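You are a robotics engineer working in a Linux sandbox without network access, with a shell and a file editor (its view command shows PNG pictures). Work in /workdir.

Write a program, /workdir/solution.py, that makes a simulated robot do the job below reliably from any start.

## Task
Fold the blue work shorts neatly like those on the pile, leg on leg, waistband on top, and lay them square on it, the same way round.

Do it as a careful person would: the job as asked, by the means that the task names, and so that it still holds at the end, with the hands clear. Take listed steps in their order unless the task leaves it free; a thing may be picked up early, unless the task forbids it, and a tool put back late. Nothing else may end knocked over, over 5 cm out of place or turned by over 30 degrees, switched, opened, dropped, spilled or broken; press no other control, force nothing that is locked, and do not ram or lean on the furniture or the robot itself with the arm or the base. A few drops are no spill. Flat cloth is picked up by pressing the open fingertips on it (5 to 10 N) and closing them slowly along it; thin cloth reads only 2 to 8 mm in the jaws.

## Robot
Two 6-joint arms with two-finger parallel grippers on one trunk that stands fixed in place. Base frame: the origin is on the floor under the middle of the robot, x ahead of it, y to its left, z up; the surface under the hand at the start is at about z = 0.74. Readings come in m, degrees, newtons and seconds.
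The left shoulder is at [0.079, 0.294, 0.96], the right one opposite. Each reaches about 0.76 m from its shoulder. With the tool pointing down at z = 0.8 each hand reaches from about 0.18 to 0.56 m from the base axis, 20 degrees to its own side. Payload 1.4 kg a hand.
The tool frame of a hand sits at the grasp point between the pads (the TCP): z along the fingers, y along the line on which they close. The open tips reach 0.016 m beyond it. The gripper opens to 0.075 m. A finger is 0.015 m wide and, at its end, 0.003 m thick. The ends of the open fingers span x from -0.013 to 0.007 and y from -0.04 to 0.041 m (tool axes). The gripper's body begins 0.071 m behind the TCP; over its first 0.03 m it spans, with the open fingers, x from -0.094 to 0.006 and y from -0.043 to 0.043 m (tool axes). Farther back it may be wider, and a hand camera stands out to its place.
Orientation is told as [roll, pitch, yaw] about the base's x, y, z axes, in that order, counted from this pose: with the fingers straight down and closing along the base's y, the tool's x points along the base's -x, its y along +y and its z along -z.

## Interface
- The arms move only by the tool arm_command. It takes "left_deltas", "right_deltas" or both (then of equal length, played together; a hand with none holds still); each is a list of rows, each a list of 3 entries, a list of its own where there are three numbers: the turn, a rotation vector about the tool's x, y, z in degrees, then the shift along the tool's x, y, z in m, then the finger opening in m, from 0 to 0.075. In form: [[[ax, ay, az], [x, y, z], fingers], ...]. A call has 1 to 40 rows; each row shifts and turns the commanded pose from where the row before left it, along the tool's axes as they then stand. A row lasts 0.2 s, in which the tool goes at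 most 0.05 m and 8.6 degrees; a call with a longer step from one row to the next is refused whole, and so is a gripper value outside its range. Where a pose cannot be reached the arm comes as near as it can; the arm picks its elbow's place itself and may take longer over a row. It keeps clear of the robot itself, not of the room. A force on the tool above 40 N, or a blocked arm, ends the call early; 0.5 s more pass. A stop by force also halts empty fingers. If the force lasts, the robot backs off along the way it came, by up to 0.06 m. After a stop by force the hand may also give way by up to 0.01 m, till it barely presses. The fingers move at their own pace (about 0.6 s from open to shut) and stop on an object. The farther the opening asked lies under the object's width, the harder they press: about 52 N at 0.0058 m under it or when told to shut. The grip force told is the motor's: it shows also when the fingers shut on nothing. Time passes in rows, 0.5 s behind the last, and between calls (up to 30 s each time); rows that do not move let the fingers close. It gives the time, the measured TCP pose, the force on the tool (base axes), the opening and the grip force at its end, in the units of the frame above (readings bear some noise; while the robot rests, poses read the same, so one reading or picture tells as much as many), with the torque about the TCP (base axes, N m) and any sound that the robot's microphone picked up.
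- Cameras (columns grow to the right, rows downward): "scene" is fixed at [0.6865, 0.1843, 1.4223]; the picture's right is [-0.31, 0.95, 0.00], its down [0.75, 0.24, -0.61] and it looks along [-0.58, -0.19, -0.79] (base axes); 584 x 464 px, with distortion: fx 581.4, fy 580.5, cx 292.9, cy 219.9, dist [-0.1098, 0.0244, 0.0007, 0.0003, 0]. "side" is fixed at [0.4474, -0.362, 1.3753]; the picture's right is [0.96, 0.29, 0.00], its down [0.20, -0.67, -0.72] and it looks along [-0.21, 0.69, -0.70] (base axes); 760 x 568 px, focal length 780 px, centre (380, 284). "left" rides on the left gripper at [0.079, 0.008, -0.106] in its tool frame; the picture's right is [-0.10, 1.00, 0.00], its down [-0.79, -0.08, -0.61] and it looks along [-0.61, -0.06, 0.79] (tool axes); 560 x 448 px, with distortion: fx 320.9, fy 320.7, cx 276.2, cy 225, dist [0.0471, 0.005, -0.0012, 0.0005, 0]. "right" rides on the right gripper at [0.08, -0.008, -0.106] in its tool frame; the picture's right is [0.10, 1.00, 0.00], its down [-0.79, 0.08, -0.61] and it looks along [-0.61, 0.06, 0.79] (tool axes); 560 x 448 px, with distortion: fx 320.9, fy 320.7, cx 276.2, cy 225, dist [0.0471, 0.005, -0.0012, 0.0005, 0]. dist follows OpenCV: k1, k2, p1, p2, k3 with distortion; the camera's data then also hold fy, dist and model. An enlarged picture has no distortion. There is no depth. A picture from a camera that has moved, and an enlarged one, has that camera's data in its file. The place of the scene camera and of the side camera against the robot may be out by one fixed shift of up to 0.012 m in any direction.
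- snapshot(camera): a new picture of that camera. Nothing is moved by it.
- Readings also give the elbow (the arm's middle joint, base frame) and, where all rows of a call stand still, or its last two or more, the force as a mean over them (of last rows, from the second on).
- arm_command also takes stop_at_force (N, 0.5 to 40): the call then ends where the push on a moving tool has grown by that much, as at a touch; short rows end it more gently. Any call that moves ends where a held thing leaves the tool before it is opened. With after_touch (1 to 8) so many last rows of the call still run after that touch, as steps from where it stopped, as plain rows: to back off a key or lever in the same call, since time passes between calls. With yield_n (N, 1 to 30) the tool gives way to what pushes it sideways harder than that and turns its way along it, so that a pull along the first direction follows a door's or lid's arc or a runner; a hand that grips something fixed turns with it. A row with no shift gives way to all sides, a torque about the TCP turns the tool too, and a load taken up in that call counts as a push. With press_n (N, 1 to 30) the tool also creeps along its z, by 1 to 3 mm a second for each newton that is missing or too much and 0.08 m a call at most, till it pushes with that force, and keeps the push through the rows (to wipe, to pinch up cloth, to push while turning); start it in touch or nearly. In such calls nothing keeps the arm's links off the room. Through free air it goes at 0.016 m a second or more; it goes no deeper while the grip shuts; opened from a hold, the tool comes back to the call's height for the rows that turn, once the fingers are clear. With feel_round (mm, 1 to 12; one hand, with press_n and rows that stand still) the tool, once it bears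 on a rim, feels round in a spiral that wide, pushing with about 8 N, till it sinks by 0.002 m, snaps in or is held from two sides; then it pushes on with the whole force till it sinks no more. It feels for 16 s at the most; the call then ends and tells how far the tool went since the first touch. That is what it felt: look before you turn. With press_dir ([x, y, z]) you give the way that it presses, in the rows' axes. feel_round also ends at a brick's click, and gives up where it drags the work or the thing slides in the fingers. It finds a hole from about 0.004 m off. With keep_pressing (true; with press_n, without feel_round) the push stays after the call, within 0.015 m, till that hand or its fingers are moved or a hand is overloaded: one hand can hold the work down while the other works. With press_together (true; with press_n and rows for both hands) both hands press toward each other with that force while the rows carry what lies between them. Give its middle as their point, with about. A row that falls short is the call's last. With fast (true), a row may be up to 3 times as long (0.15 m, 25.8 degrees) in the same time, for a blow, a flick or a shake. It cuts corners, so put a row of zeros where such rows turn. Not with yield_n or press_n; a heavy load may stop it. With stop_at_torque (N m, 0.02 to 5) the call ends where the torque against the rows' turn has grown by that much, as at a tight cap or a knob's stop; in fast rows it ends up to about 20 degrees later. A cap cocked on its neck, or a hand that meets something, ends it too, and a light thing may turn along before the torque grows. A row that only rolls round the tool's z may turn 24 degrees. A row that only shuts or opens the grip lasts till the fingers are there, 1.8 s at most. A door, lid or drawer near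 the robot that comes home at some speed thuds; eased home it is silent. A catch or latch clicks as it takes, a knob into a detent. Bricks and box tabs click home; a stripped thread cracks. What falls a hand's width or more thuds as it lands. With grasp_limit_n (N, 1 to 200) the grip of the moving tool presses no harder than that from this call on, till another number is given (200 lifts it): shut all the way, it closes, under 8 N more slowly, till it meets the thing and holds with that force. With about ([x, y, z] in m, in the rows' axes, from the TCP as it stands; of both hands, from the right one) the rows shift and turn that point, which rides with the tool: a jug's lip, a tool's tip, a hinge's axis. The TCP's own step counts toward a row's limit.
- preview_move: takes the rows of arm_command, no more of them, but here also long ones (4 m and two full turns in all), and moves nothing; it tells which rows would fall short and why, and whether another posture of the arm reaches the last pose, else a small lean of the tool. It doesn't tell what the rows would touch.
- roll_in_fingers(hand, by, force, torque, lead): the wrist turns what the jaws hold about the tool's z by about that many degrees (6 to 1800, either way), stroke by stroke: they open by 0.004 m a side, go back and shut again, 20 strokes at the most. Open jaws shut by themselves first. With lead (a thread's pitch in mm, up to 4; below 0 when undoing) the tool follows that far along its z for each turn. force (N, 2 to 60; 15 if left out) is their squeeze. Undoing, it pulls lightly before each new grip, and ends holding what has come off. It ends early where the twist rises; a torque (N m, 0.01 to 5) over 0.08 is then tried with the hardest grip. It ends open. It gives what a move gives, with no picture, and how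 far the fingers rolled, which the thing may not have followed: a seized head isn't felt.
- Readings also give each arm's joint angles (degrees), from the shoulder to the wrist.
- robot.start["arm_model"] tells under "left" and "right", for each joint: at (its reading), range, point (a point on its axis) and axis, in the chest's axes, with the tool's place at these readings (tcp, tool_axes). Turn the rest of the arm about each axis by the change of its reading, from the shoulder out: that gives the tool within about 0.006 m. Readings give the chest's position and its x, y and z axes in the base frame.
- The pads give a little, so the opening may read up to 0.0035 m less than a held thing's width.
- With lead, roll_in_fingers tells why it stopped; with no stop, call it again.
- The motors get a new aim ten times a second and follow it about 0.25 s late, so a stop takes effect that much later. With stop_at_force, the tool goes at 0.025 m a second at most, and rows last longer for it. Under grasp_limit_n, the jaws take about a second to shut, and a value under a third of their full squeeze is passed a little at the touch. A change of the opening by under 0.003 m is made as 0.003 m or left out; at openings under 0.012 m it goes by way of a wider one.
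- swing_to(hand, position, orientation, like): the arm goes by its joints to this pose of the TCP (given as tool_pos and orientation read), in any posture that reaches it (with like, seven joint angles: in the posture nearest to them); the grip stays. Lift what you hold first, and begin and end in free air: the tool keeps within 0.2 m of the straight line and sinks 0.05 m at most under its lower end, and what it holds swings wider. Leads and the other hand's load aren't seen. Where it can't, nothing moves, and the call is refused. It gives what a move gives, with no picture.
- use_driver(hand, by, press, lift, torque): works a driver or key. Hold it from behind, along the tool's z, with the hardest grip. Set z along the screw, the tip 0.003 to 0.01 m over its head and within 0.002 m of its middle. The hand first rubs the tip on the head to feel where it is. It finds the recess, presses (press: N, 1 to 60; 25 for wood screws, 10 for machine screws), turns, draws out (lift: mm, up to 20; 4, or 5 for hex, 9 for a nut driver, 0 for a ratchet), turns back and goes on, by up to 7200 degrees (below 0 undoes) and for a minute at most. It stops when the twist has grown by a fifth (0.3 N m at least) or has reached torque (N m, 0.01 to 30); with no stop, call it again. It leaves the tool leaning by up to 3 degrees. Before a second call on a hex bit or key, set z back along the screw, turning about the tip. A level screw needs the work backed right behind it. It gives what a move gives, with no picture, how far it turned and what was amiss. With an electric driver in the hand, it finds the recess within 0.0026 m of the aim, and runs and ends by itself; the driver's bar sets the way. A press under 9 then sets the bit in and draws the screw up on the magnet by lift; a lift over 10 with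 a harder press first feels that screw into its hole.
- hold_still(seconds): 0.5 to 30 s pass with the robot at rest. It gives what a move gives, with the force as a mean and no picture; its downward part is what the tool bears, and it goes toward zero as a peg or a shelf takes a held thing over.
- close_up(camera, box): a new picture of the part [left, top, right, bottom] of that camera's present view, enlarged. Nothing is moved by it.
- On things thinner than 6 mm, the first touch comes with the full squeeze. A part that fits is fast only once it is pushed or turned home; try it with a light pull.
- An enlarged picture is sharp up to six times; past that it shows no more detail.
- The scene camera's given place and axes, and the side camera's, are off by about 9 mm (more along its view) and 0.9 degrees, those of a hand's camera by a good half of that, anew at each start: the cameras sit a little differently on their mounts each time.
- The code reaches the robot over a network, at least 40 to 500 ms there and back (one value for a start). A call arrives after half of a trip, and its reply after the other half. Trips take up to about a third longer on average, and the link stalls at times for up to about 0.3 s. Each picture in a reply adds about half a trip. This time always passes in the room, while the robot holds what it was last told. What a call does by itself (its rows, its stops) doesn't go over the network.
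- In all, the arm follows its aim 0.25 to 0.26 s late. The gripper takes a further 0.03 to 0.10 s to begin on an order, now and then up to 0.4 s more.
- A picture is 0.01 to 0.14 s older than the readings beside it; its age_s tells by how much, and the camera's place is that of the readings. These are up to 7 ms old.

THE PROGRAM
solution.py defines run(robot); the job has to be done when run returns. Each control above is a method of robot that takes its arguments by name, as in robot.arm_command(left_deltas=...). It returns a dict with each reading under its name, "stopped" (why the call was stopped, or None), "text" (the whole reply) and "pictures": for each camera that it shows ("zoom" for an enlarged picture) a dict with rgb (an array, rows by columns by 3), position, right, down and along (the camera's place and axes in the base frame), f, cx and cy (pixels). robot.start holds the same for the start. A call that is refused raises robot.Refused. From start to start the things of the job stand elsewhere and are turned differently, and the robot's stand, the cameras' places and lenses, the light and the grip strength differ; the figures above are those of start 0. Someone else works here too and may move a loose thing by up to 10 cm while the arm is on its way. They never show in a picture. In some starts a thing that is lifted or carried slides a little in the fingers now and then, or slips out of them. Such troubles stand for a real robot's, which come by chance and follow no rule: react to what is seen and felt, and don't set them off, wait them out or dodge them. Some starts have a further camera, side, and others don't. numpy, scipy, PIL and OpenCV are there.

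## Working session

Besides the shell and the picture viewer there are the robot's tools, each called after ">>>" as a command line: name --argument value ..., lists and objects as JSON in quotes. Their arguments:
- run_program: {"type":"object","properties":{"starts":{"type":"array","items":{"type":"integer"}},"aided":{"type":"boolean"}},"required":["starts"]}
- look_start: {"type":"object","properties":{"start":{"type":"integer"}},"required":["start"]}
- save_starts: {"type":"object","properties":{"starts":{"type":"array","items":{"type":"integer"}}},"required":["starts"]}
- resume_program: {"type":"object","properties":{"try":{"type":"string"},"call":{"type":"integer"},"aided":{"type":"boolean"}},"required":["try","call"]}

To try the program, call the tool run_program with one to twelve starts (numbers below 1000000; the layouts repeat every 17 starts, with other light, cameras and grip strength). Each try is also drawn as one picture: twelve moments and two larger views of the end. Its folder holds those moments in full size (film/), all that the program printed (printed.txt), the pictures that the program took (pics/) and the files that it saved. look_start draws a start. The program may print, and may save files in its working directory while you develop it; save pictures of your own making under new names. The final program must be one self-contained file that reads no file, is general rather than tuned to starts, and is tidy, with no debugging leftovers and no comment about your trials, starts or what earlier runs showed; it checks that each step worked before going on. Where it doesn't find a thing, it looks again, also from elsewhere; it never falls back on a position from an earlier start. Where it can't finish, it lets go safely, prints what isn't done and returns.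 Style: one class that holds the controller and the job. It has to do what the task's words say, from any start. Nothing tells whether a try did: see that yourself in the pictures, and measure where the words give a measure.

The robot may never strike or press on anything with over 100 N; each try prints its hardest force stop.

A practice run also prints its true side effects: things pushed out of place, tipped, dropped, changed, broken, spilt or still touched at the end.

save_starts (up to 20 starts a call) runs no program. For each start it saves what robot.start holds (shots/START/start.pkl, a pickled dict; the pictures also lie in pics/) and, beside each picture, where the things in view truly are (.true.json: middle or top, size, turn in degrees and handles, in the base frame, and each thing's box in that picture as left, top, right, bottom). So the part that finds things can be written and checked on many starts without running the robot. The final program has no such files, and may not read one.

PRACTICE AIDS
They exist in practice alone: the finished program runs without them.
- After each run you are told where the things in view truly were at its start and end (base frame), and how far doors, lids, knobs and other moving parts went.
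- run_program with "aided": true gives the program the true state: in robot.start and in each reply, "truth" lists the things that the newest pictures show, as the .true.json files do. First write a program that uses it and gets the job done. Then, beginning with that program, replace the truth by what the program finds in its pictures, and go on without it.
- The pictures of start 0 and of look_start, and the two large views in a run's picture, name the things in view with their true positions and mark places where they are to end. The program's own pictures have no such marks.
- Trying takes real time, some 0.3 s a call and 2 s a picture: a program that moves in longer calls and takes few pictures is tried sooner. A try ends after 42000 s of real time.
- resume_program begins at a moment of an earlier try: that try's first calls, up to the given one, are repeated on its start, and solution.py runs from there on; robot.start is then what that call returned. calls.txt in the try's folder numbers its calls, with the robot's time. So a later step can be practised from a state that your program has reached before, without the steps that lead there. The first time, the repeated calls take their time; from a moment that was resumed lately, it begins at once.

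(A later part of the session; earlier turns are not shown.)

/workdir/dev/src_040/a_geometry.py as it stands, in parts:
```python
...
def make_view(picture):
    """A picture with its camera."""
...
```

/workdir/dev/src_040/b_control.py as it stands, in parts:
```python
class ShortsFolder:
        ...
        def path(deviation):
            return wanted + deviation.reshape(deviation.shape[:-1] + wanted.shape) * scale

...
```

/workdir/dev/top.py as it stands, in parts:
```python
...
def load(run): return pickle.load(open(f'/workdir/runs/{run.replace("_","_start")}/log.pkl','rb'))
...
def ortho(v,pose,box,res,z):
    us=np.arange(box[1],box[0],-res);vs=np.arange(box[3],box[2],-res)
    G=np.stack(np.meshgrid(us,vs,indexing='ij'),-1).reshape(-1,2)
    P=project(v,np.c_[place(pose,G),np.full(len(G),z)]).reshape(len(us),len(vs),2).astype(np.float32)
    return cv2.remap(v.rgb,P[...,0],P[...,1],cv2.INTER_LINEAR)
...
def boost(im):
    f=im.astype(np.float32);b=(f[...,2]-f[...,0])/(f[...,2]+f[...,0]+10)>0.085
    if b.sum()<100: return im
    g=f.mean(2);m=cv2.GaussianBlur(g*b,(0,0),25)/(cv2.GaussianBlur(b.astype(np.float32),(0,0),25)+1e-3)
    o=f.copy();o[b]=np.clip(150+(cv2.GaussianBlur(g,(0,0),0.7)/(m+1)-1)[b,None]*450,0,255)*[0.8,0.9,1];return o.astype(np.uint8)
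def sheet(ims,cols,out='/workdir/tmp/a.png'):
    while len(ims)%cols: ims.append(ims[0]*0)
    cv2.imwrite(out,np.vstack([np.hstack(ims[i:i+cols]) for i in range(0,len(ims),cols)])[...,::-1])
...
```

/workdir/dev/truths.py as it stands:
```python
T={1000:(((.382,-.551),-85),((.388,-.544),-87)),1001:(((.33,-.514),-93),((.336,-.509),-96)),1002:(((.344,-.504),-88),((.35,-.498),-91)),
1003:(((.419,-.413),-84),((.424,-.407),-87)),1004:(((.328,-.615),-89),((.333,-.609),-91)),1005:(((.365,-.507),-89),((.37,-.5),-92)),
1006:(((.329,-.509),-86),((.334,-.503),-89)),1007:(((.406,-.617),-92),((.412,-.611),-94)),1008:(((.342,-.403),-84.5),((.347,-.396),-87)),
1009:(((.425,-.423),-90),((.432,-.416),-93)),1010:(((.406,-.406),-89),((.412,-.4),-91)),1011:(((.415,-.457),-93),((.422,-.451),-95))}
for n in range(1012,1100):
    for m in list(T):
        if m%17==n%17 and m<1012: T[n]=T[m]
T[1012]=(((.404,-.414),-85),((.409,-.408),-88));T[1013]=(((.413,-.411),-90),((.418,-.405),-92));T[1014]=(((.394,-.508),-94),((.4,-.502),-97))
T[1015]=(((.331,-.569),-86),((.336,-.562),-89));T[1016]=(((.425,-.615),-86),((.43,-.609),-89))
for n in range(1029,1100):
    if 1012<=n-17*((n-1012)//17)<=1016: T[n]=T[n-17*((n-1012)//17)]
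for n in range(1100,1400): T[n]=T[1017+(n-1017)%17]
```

View /workdir/tmp/a.png

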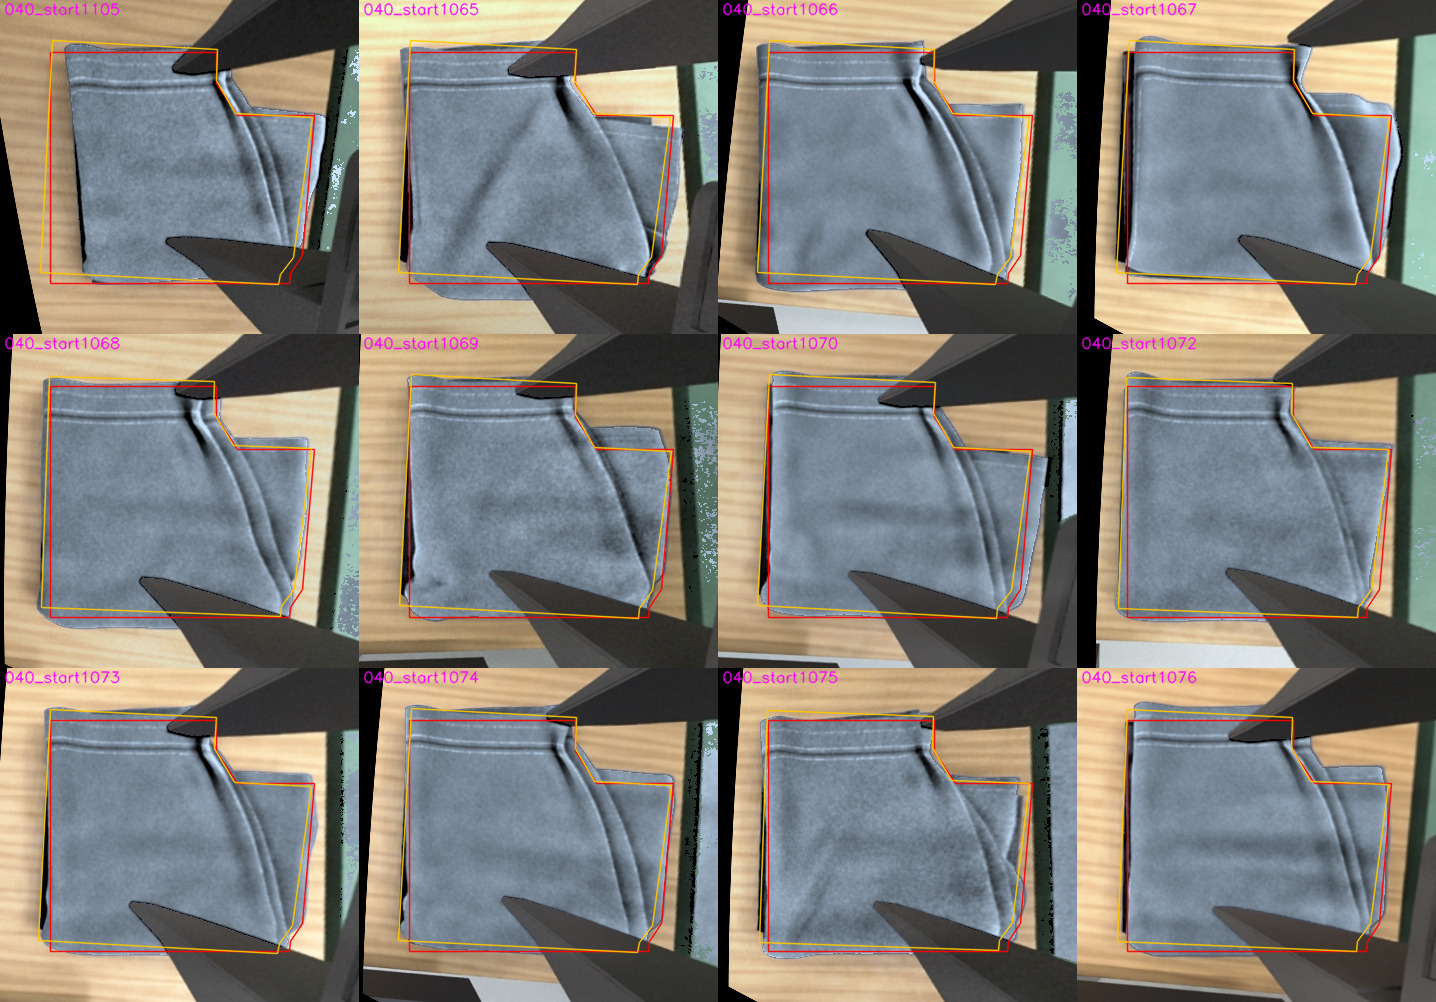

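```bash
cd /workdir; ls runs/040_start1065/film runs/040_start1065/pics | tail -40; python3 -c "
from PIL import Image
print(Image.open('runs/040_start1065/film.png').size)"; cat dev/endpic.py; cat dev/halfpic.py
```

```text
083_right.json
083_right.png
084_scene.json
084_scene.png
085_side.json
085_side.png
114_left.json
114_left.png
115_right.json
115_right.png
116_scene.json
116_scene.png
117_side.json
117_side.png
119_left.json
119_left.png
120_right.json
120_right.png
121_scene.json
121_scene.png
122_side.json
122_side.png
124_left.json
124_left.png
125_right.json
125_right.png
126_scene.json
126_scene.png
127_side.json
127_side.png
140_left.json
140_left.png
141_right.json
141_right.png
142_scene.json
142_scene.png
143_side.json
143_side.png
174_right.json
174_right.png
(1280, 1000)
"""top-down end pictures of unaided runs: camera error from the picture of the bare pile at the same pose"""
import sys,json,glob,os
sys.path.insert(0,'/workdir/dev')
from top import *
from PIL import Image
def pic(f):
    p=json.load(open(f[:-4]+'.json'));p['rgb']=np.array(Image.open(f).convert('RGB'));return p
def pose_of(c,yaw): a=yaw+90;return np.r_[np.array(c)-place([0,0,a],[0.139,-0.1585]),a]
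CONT=FOLDED.astype(np.float32)*1000
def sd(P): return np.array([-cv2.pointPolygonTest(CONT,(float(x),float(y)),True) for x,y in P*1000])/1000
def views(run):
    F=sorted(glob.glob(f'/workdir/runs/{run}/pics/*_right.png'));P=[pic(f) for f in F];last=P[-1]
    same=[i for i,p in enumerate(P[:-1]) if np.linalg.norm(np.array(p['position'])-last['position'])<0.03 and np.dot(p['along'],last['along'])>0.99]
    V=[make_view(p) for p in P];g=white_balance(V[1:6]);out=[]
    for i in (same[0],len(P)-1):
        v=read_view(V[i],g);v.rgb=np.clip(P[i]['rgb']*g,0,255).astype(np.uint8);v.pivot=v.centre;out.append(v)
    return out
def calib(v,top,low):
    best=None
    for x0 in np.r_[[np.zeros(6)],0.07*np.eye(3,6),-0.07*np.eye(3,6)]:
        r=calib1(v,top,low,x0)
        if best is None or r[1]<best[1]: best=r
        if best[1]<1: break
    return best
def calib1(v,top,low,x0):
    def res(x):
        w=nudged(v,x);D=np.min([sd(local(p,on_level(w,rays,z)[0])) for p,z in ((top,0.769),(top,0.759),(low,0.753),(low,0.743))],0)
        return np.r_[D/0.002,x/np.array([.05,.05,.05,.008,.008,.008])]
    rays=v.edges;x=x0
    for gate in (0.09,0.03,0.012):
        rays=v.edges;rays=rays[np.abs(res(x)[:-6])*0.002<gate]
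        x=least_squares(res,x,loss='soft_l1',x_scale=0.01,diff_step=None,jac=lambda x:np.array([(res(x+e)-res(x-e))/4e-4 for e in 2e-4*np.eye(6)]).T).x
    return x,np.median(np.abs(res(x)[:-6]))*2,len(rays)
def one(run,top,low,res=0.0012):
    b,a=views(run);x,err,n=calib(b,top,low);box=(-0.06,0.34,-0.37,0.06)
    a=nudged(a,x);o=[1000*_ for _ in (overhang(a,top),)]
    im=np.ascontiguousarray(boost(ortho(a,top,box,res,0.782)));draw(im,FOLDED,box,res);draw(im,local(top,place(low,FOLDED)),box,res,(255,200,0))
    cv2.putText(im,run,(4,14),0,0.5,(255,0,255),1,cv2.LINE_AA)
    print(run,'calib %.1fmm n=%d'%(err,n),'beyond far,left,near,right',o[0].round());return im
if __name__=='__main__':
    import importlib;T=importlib.import_module('truths').T
    ims=[one(f'{sys.argv[1]}_start{n}',pose_of(*T[int(n)][0]),pose_of(*T[int(n)][1])) for n in sys.argv[2].split(',')]
    sheet(ims,4)
import sys,glob,json,numpy as np,cv2
sys.path.insert(0,'dev')
from top import boost,sheet
ims=[]
for run in sys.argv[1:]:
    F=sorted(glob.glob(f'runs/{run.replace("_","_start")}/pics/*_right.png'));P=[json.load(open(f[:-4]+'.json')) for f in F]
    # the two looks at the halved shorts: camera high, heading along x
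    idx=[i for i,p in enumerate(P) if i>7 and p['position'][2]>1.05 and abs(p['right'][1])>0.75][:2]
    for i in idx:
        im=np.ascontiguousarray(cv2.imread(F[i])[...,::-1]);im=np.ascontiguousarray(boost(im)[60:400,110:460])
        cv2.putText(im,run+' '+F[i].split('/')[-1],(4,14),0,0.5,(255,0,255),1);ims.append(im)
sheet(ims,4)
```

View /workdir/runs/040_start1065/film.png

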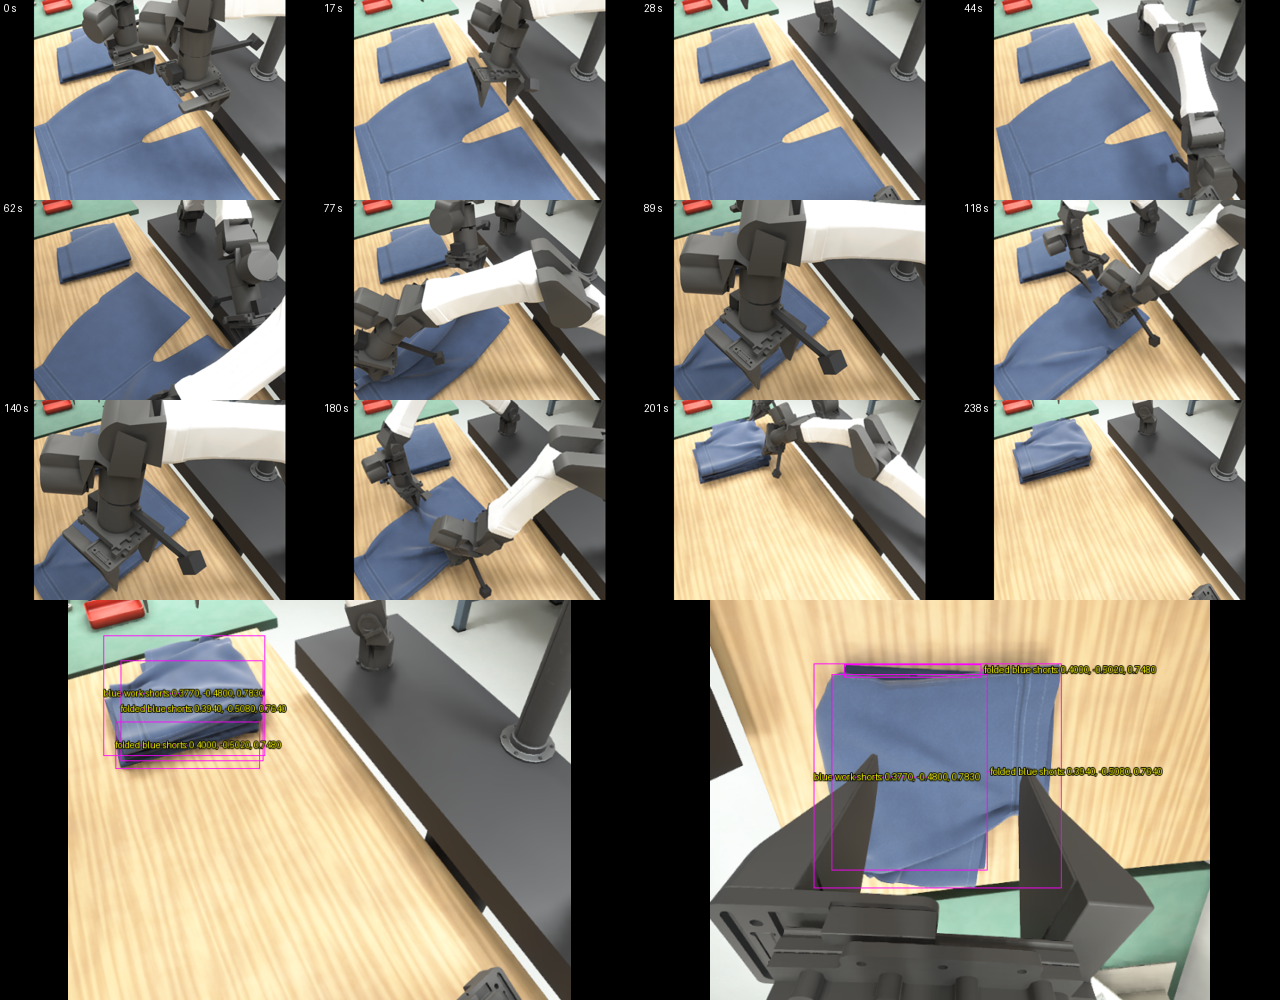

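```bash
cd /workdir; ls runs/040_start1065/film; cat > tmp/endscene.py <<'EOF'
import sys,glob,json,numpy as np,cv2
sys.path.insert(0,'/workdir/dev')
from top import *
from truths import T
ims=[]
for n in sys.argv[2].split(','):
    run=f'/workdir/runs/{sys.argv[1]}_start{n}'
    F=sorted(f for f in glob.glob(run+'/film/*.png') if 'scene' in f or True)
    cam=json.load(open(sorted(glob.glob(run+'/pics/*_scene.json'))[0]))
    f=[x for x in F if 'scene' in x][-1] if any('scene' in x for x in F) else F[-1]
    im=cv2.imread(f)[...,::-1]
    p=np.r_[T[int(n)][0][0],0.77]-cam['position']
    x=cam['cx']+cam['f']*(p@cam['right'])/(p@cam['along']);y=cam['cy']+cam['f']*(p@cam['down'])/(p@cam['along'])
    M=np.array([[1.5,0,180-1.5*x],[0,1.5,130-1.5*y]])
    im=cv2.warpAffine(np.ascontiguousarray(im),M,(360,260),flags=cv2.INTER_CUBIC)
    cv2.putText(im,n,(4,14),0,0.5,(255,0,255),1);ims.append(im)
sheet(ims,4)
EOF
python3 tmp/endscene.py 040 1105,1065,1066,1067,1068,1069,1070,1072,1073,1074,1075,1076; cp tmp/a.png tmp/b.png; python3 dev/halfpic.py 040_1065 040_1075 040_1067 040_1073
```

```text
00_0s.png
01_17s.png
02_28s.png
03_44s.png
04_62s.png
05_77s.png
06_89s.png
07_118s.png
08_140s.png
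09_180s.png
10_201s.png
11_238s.png
```

View /workdir/tmp/b.png

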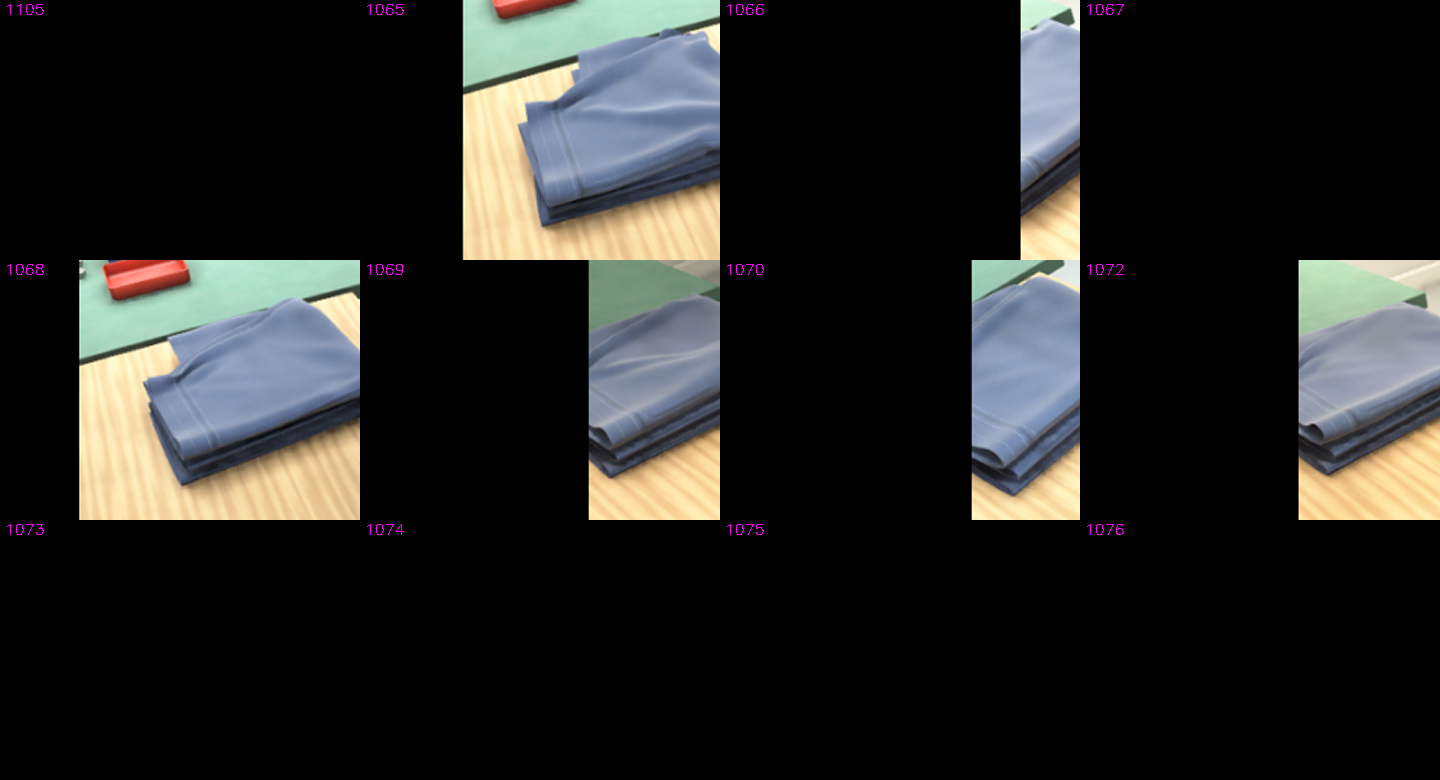

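View /workdir/tmp/a.png

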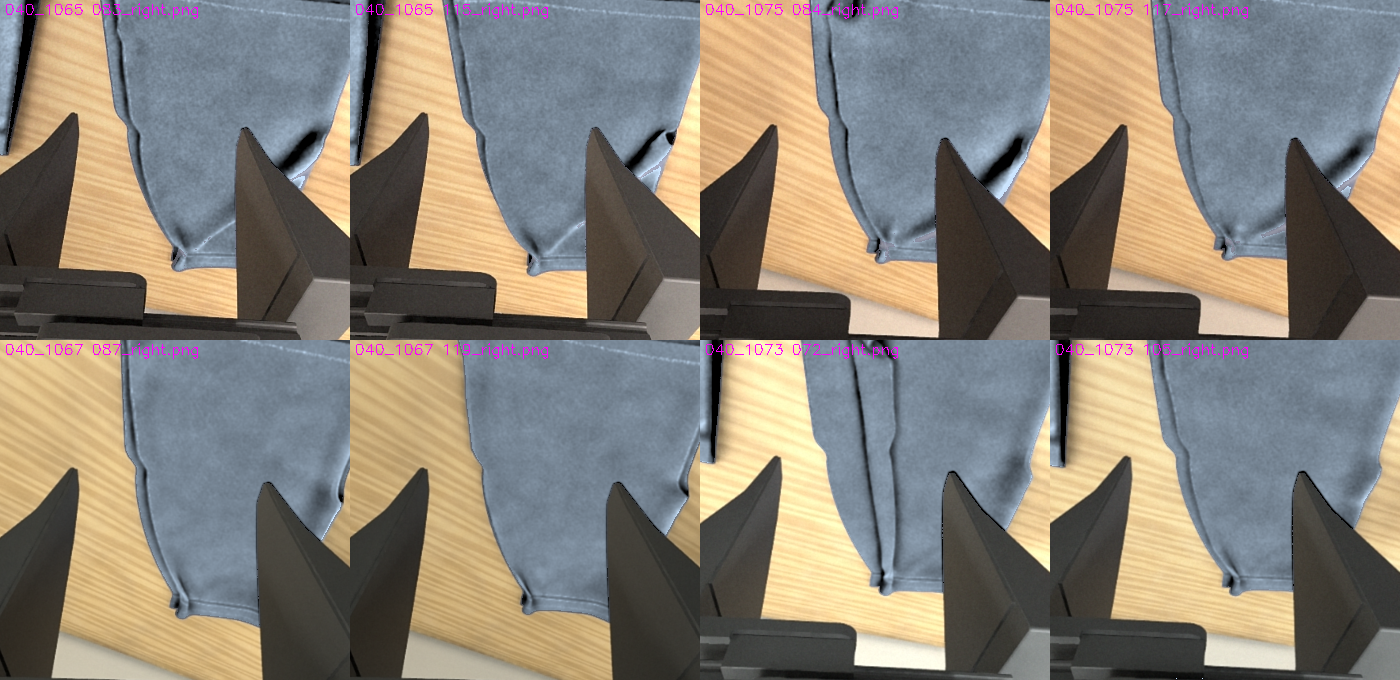

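```bash
cd /workdir; for n in 1065 1075; do ls runs/040_start$n/pics/*.png | sed 's/.*\///' | tr '\n' ' '; echo; done; python3 -c "
from PIL import Image;import glob
for n in (1065,1105,1073): print(Image.open(sorted(glob.glob(f'runs/040_start{n}/film/*'))[-1]).size, Image.open(sorted(glob.glob(f'runs/040_start{n}/pics/*scene.png'))[-1]).size)"; cat dev/top.py
```

```text
000_left.png 000_right.png 000_scene.png 000_side.png 002_left.png 004_right.png 005_scene.png 006_side.png 008_left.png 009_right.png 010_scene.png 011_side.png 014_left.png 015_right.png 016_scene.png 017_side.png 019_left.png 020_right.png 021_scene.png 022_side.png 025_left.png 026_right.png 027_scene.png 028_side.png 031_left.png 032_right.png 033_scene.png 034_side.png 043_left.png 044_right.png 045_scene.png 046_side.png 053_left.png 054_right.png 055_scene.png 056_side.png 058_left.png 059_right.png 060_scene.png 061_side.png 063_left.png 064_right.png 065_scene.png 066_side.png 069_left.png 070_right.png 071_scene.png 072_side.png 074_left.png 075_right.png 076_scene.png 077_side.png 082_left.png 083_right.png 084_scene.png 085_side.png 114_left.png 115_right.png 116_scene.png 117_side.png 119_left.png 120_right.png 121_scene.png 122_side.png 124_left.png 125_right.png 126_scene.png 127_side.png 140_left.png 141_right.png 142_scene.png 143_side.png 174_right.png 
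000_left.png 000_right.png 000_scene.png 000_side.png 003_left.png 004_right.png 005_scene.png 006_side.png 008_left.png 009_right.png 010_scene.png 011_side.png 014_left.png 015_right.png 016_scene.png 017_side.png 019_left.png 020_right.png 021_scene.png 022_side.png 025_left.png 026_right.png 027_scene.png 028_side.png 032_left.png 033_right.png 034_scene.png 035_side.png 044_left.png 045_right.png 046_scene.png 047_side.png 054_left.png 055_right.png 056_scene.png 057_side.png 059_left.png 060_right.png 061_scene.png 062_side.png 064_left.png 065_right.png 066_scene.png 067_side.png 070_left.png 071_right.png 072_scene.png 073_side.png 075_left.png 076_right.png 077_scene.png 078_side.png 083_left.png 084_right.png 085_scene.png 086_side.png 116_left.png 117_right.png 118_scene.png 119_side.png 121_left.png 122_right.png 123_scene.png 124_side.png 126_left.png 127_right.png 128_scene.png 129_side.png 141_left.png 142_right.png 143_scene.png 144_side.png 173_right.png 184_right.png 
(640, 400) (584, 464)
(640, 400) (584, 464)
(640, 400) (584, 464)
"""calibrated top-down pictures from log.pkl"""
import sys,pickle
sys.path.insert(0,'/workdir/dev');import build
exec(build.source())
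class R: pass
def load(run): return pickle.load(open(f'/workdir/runs/{run.replace("_","_start")}/log.pkl','rb'))
_A={}
def ctl(run,e):
    r=R();n=run.split('_')[1]
    r.start=pickle.load(open(f'/workdir/shots/{n}/start.pkl','rb')) if 'first' not in e else e['first']
    c=ShortsFolder(r);c.last=e['read'];c.bias=e['bias'];c.mount=e['mount'];c.pile=e['pile'];return c
def vw(run,e):
    v=ctl(run,e).view(e['cam'],e['pic']);v.rgb=np.clip(e['pic']['rgb']*e.get('gains',{}).get(e['cam'],1),0,255).astype(np.uint8);return v
def ortho(v,pose,box,res,z):
    us=np.arange(box[1],box[0],-res);vs=np.arange(box[3],box[2],-res)
    G=np.stack(np.meshgrid(us,vs,indexing='ij'),-1).reshape(-1,2)
    P=project(v,np.c_[place(pose,G),np.full(len(G),z)]).reshape(len(us),len(vs),2).astype(np.float32)
    return cv2.remap(v.rgb,P[...,0],P[...,1],cv2.INTER_LINEAR)
def draw(im,pts,box,res,col=(255,0,0)):
    p=np.c_[(box[3]-pts[:,1])/res,(box[1]-pts[:,0])/res]
    cv2.polylines(im,[np.round(p).astype(np.int32)],True,col,1,cv2.LINE_AA)
def truth(e,name): return [t for t in e['truth'] if t['name']==name]
def true_base(e):
    t=truth(e,'blue work shorts')[0];K=np.array(t['own_corners']); a = heading(K[2, :2] - K[1, :2]) - heading(np.array([0.48, 0.118])); return np.r_[K[1, :2] - place([0, 0, a], [0, -0.317]), a]
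def true_pile(e):
    t=max(truth(e,'folded blue shorts'),key=lambda t:t['centre'][2]);a=t['yaw']+90;return np.r_[t['centre'][:2]-place([0,0,a],[0.139,-0.1585]),a]
def boost(im):
    f=im.astype(np.float32);b=(f[...,2]-f[...,0])/(f[...,2]+f[...,0]+10)>0.085
    if b.sum()<100: return im
    g=f.mean(2);m=cv2.GaussianBlur(g*b,(0,0),25)/(cv2.GaussianBlur(b.astype(np.float32),(0,0),25)+1e-3)
    o=f.copy();o[b]=np.clip(150+(cv2.GaussianBlur(g,(0,0),0.7)/(m+1)-1)[b,None]*450,0,255)*[0.8,0.9,1];return o.astype(np.uint8)
def sheet(ims,cols,out='/workdir/tmp/a.png'):
    while len(ims)%cols: ims.append(ims[0]*0)
    cv2.imwrite(out,np.vstack([np.hstack(ims[i:i+cols]) for i in range(0,len(ims),cols)])[...,::-1])
def tile(run,e,kind,res=0.0015):
    v=vw(run,e)
    if kind=='h': pose,box,z,out=true_base(e),(-0.05,0.53,-0.37,0.06),0.746,HALVED
    else: pose,box,z,out=true_pile(e),(-0.07,0.35,-0.38,0.07),0.787,FOLDED
    im=np.ascontiguousarray(boost(ortho(v,pose,box,res,z)));draw(im,out,box,res)
    cv2.putText(im,f"{run} {e['cam']} #{e['n']}",(4,14),0,0.5,(255,0,255),1,cv2.LINE_AA);return im
if __name__=='__main__':
    kind,res,cols,batch,starts=sys.argv[1:6];ims=[]
    for s in starts.split(','):
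        run=batch+'_'+s;L=load(run)
        for a in sys.argv[6:]:
            tag,cam,k=a.split(':');E=[e for e in L if tag in e['tag'] and e['cam']==cam]
            try: ims.append(tile(run,E[int(k)],kind,float(res)))
            except IndexError: ims.append(tile(run,L[-1],kind,float(res))*0)
    sheet(ims,int(cols))
```

```bash
cd /workdir; cat > tmp/seq.py <<'EOF'
import sys,glob,numpy as np,cv2
sys.path.insert(0,'/workdir/dev')
from top import boost,sheet
ims=[]
for a in sys.argv[2:]:
    run,names=a.split(':')
    for nm in names.split(','):
        f=glob.glob(f'/workdir/runs/{run.replace("_","_start")}/pics/{nm}_*.png')[0]
        im=np.ascontiguousarray(cv2.imread(f)[...,::-1]);im=cv2.resize(boost(im),(400,310),interpolation=cv2.INTER_AREA)
        cv2.putText(im,run+' '+f.split('/')[-1],(4,14),0,0.5,(255,0,255),1);ims.append(im)
sheet(ims,int(sys.argv[1]))
EOF
python3 tmp/seq.py 4 040_1065:058,059,060,061,063,064,065,066,069,070,071,072,074,075,076,077
```

```text
(no output)
```

View /workdir/tmp/a.png

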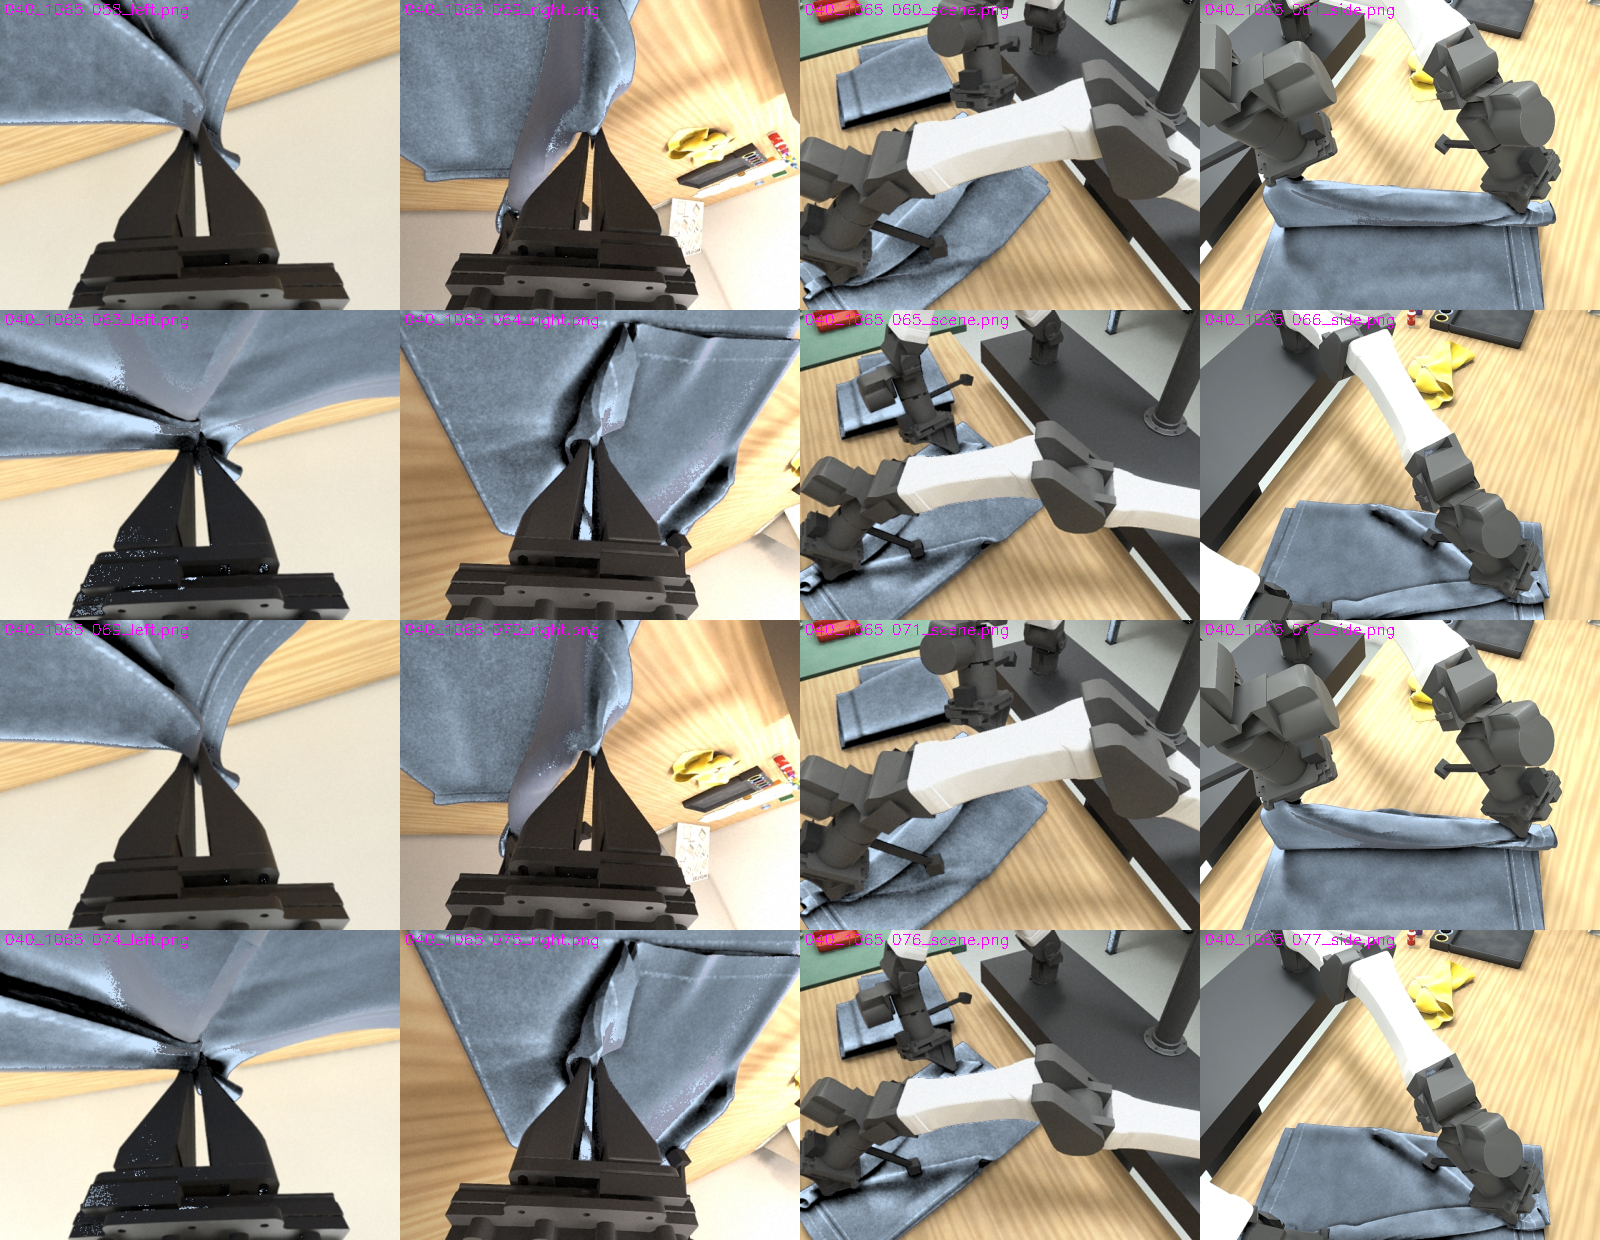

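```bash
cd /workdir; cat > tmp/halved.py <<'EOF'
"""top-down pictures of the halved shorts (the looks after the first fold / after smoothing)"""
import sys,glob,json,os
sys.path.insert(0,'/workdir/dev')
from top import *
from PIL import Image
def pic(f):
    p=json.load(open(f[:-4]+'.json'));p['rgb']=np.array(Image.open(f).convert('RGB'));return p
def looks(run):
    d=f'/workdir/runs/{run.replace("_","_start")}/pics'
    F=sorted(glob.glob(d+'/*_right.png'));P=[json.load(open(f[:-4]+'.json')) for f in F]
    idx=[i for i,p in enumerate(P) if i>7 and p['position'][2]>1.05 and abs(p['right'][1])>0.75][:2]
    out=[]
    for i in idx:
        k=int(os.path.basename(F[i])[:3]);g={}
        for cam in ('left','right','scene','side'):
            c=[f for f in glob.glob(d+f'/*_{cam}.png') if -2<=int(os.path.basename(f)[:3])-k<=3]
            if c: g[cam]=c[0]
        out.append(g)
    return out
def tile2(f,label,res=0.002,box=(0.15,0.6,-0.38,0.2)):
    p=pic(f);v=make_view(p);v.rgb=p['rgb']
    im=np.ascontiguousarray(boost(ortho(v,[0,0,0],box,res,0.746)))
    cv2.putText(im,label,(4,14),0,0.5,(255,0,255),1,cv2.LINE_AA);return im
if __name__=='__main__':
    cols,res,which,cams=sys.argv[1:5];ims=[]
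    for run in sys.argv[5:]:
        L=looks(run)
        for w in which.split(','):
            for cam in cams.split(','):
                g=L[int(w)] if len(L)>int(w) else {}
                f=g.get(cam) or g.get('scene')
                if f: ims.append(tile2(f,f'{run} {w} {cam if cam in g else "scene"}',float(res)))
    sheet(ims,int(cols))
EOF
python3 tmp/halved.py 4 0.0015 1 left,right,scene,side 040_1065 040_1075 040_1067
```

```text
(no output)
```

View /workdir/tmp/a.png

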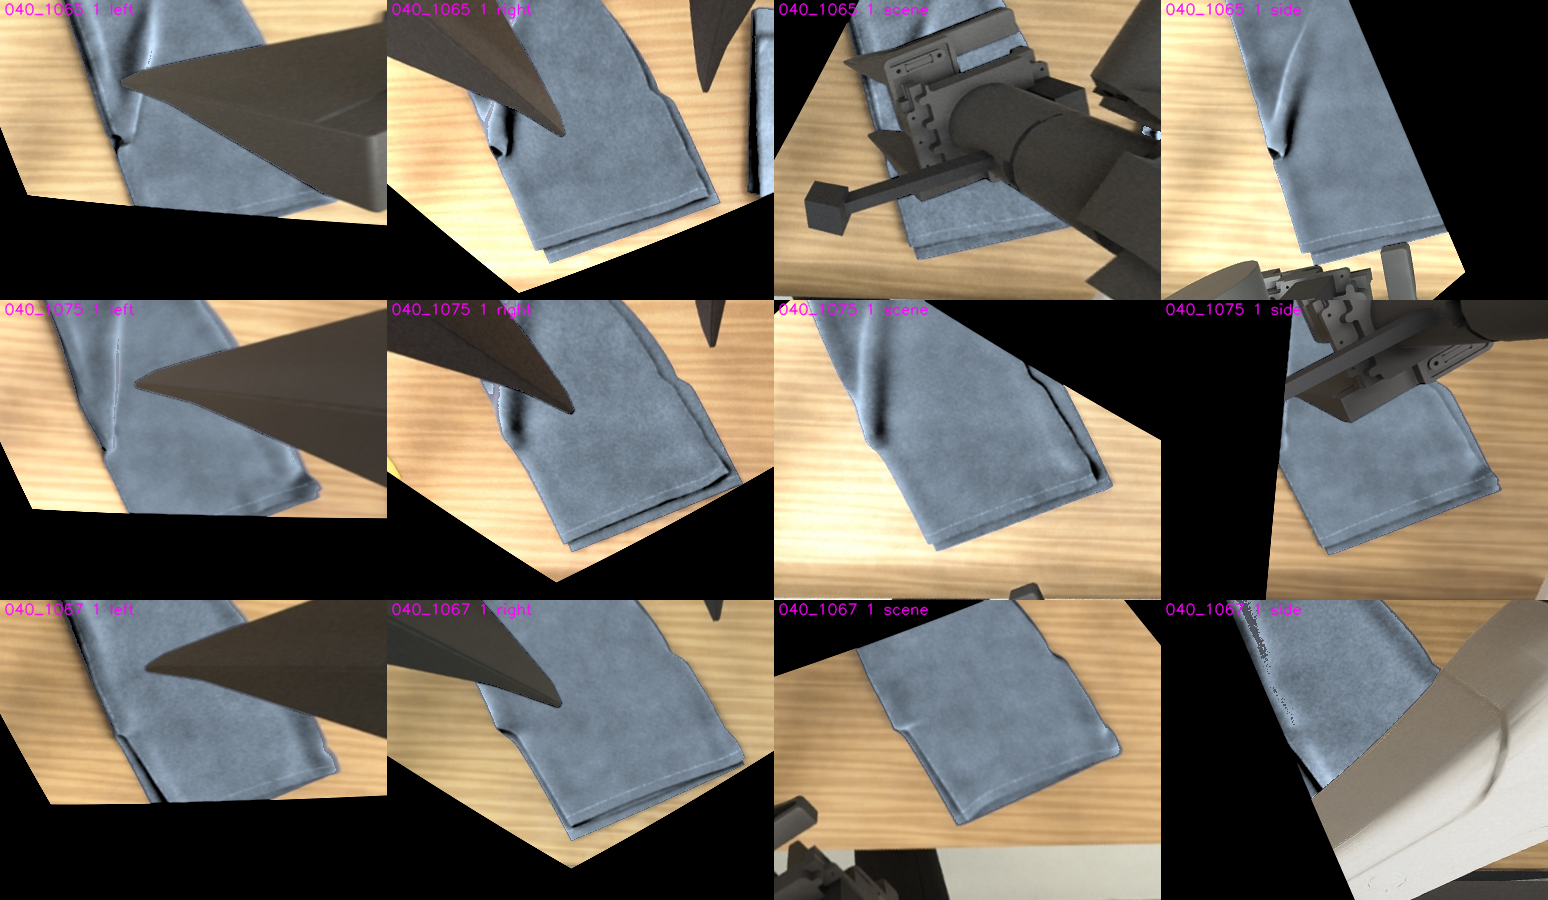

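```bash
cd /workdir; cat > tmp/halved2.py <<'EOF'
import sys
sys.path.insert(0,'/workdir/tmp')
from halved import *
ims=[]
for run in sys.argv[3:]:
    L=looks(run)
    g=L[min(int(sys.argv[2]),len(L)-1)]
    a=tile2(g['left'],run,0.0024,(0.2,0.76,-0.25,0.22))
    ims.append(a)
sheet(ims,int(sys.argv[1]))
EOF
python3 tmp/halved2.py 8 1 $(ls -d runs/036_* runs/038_* runs/040_* | sed 's/runs\///;s/_start/_/')
```

```text
(no output)
```

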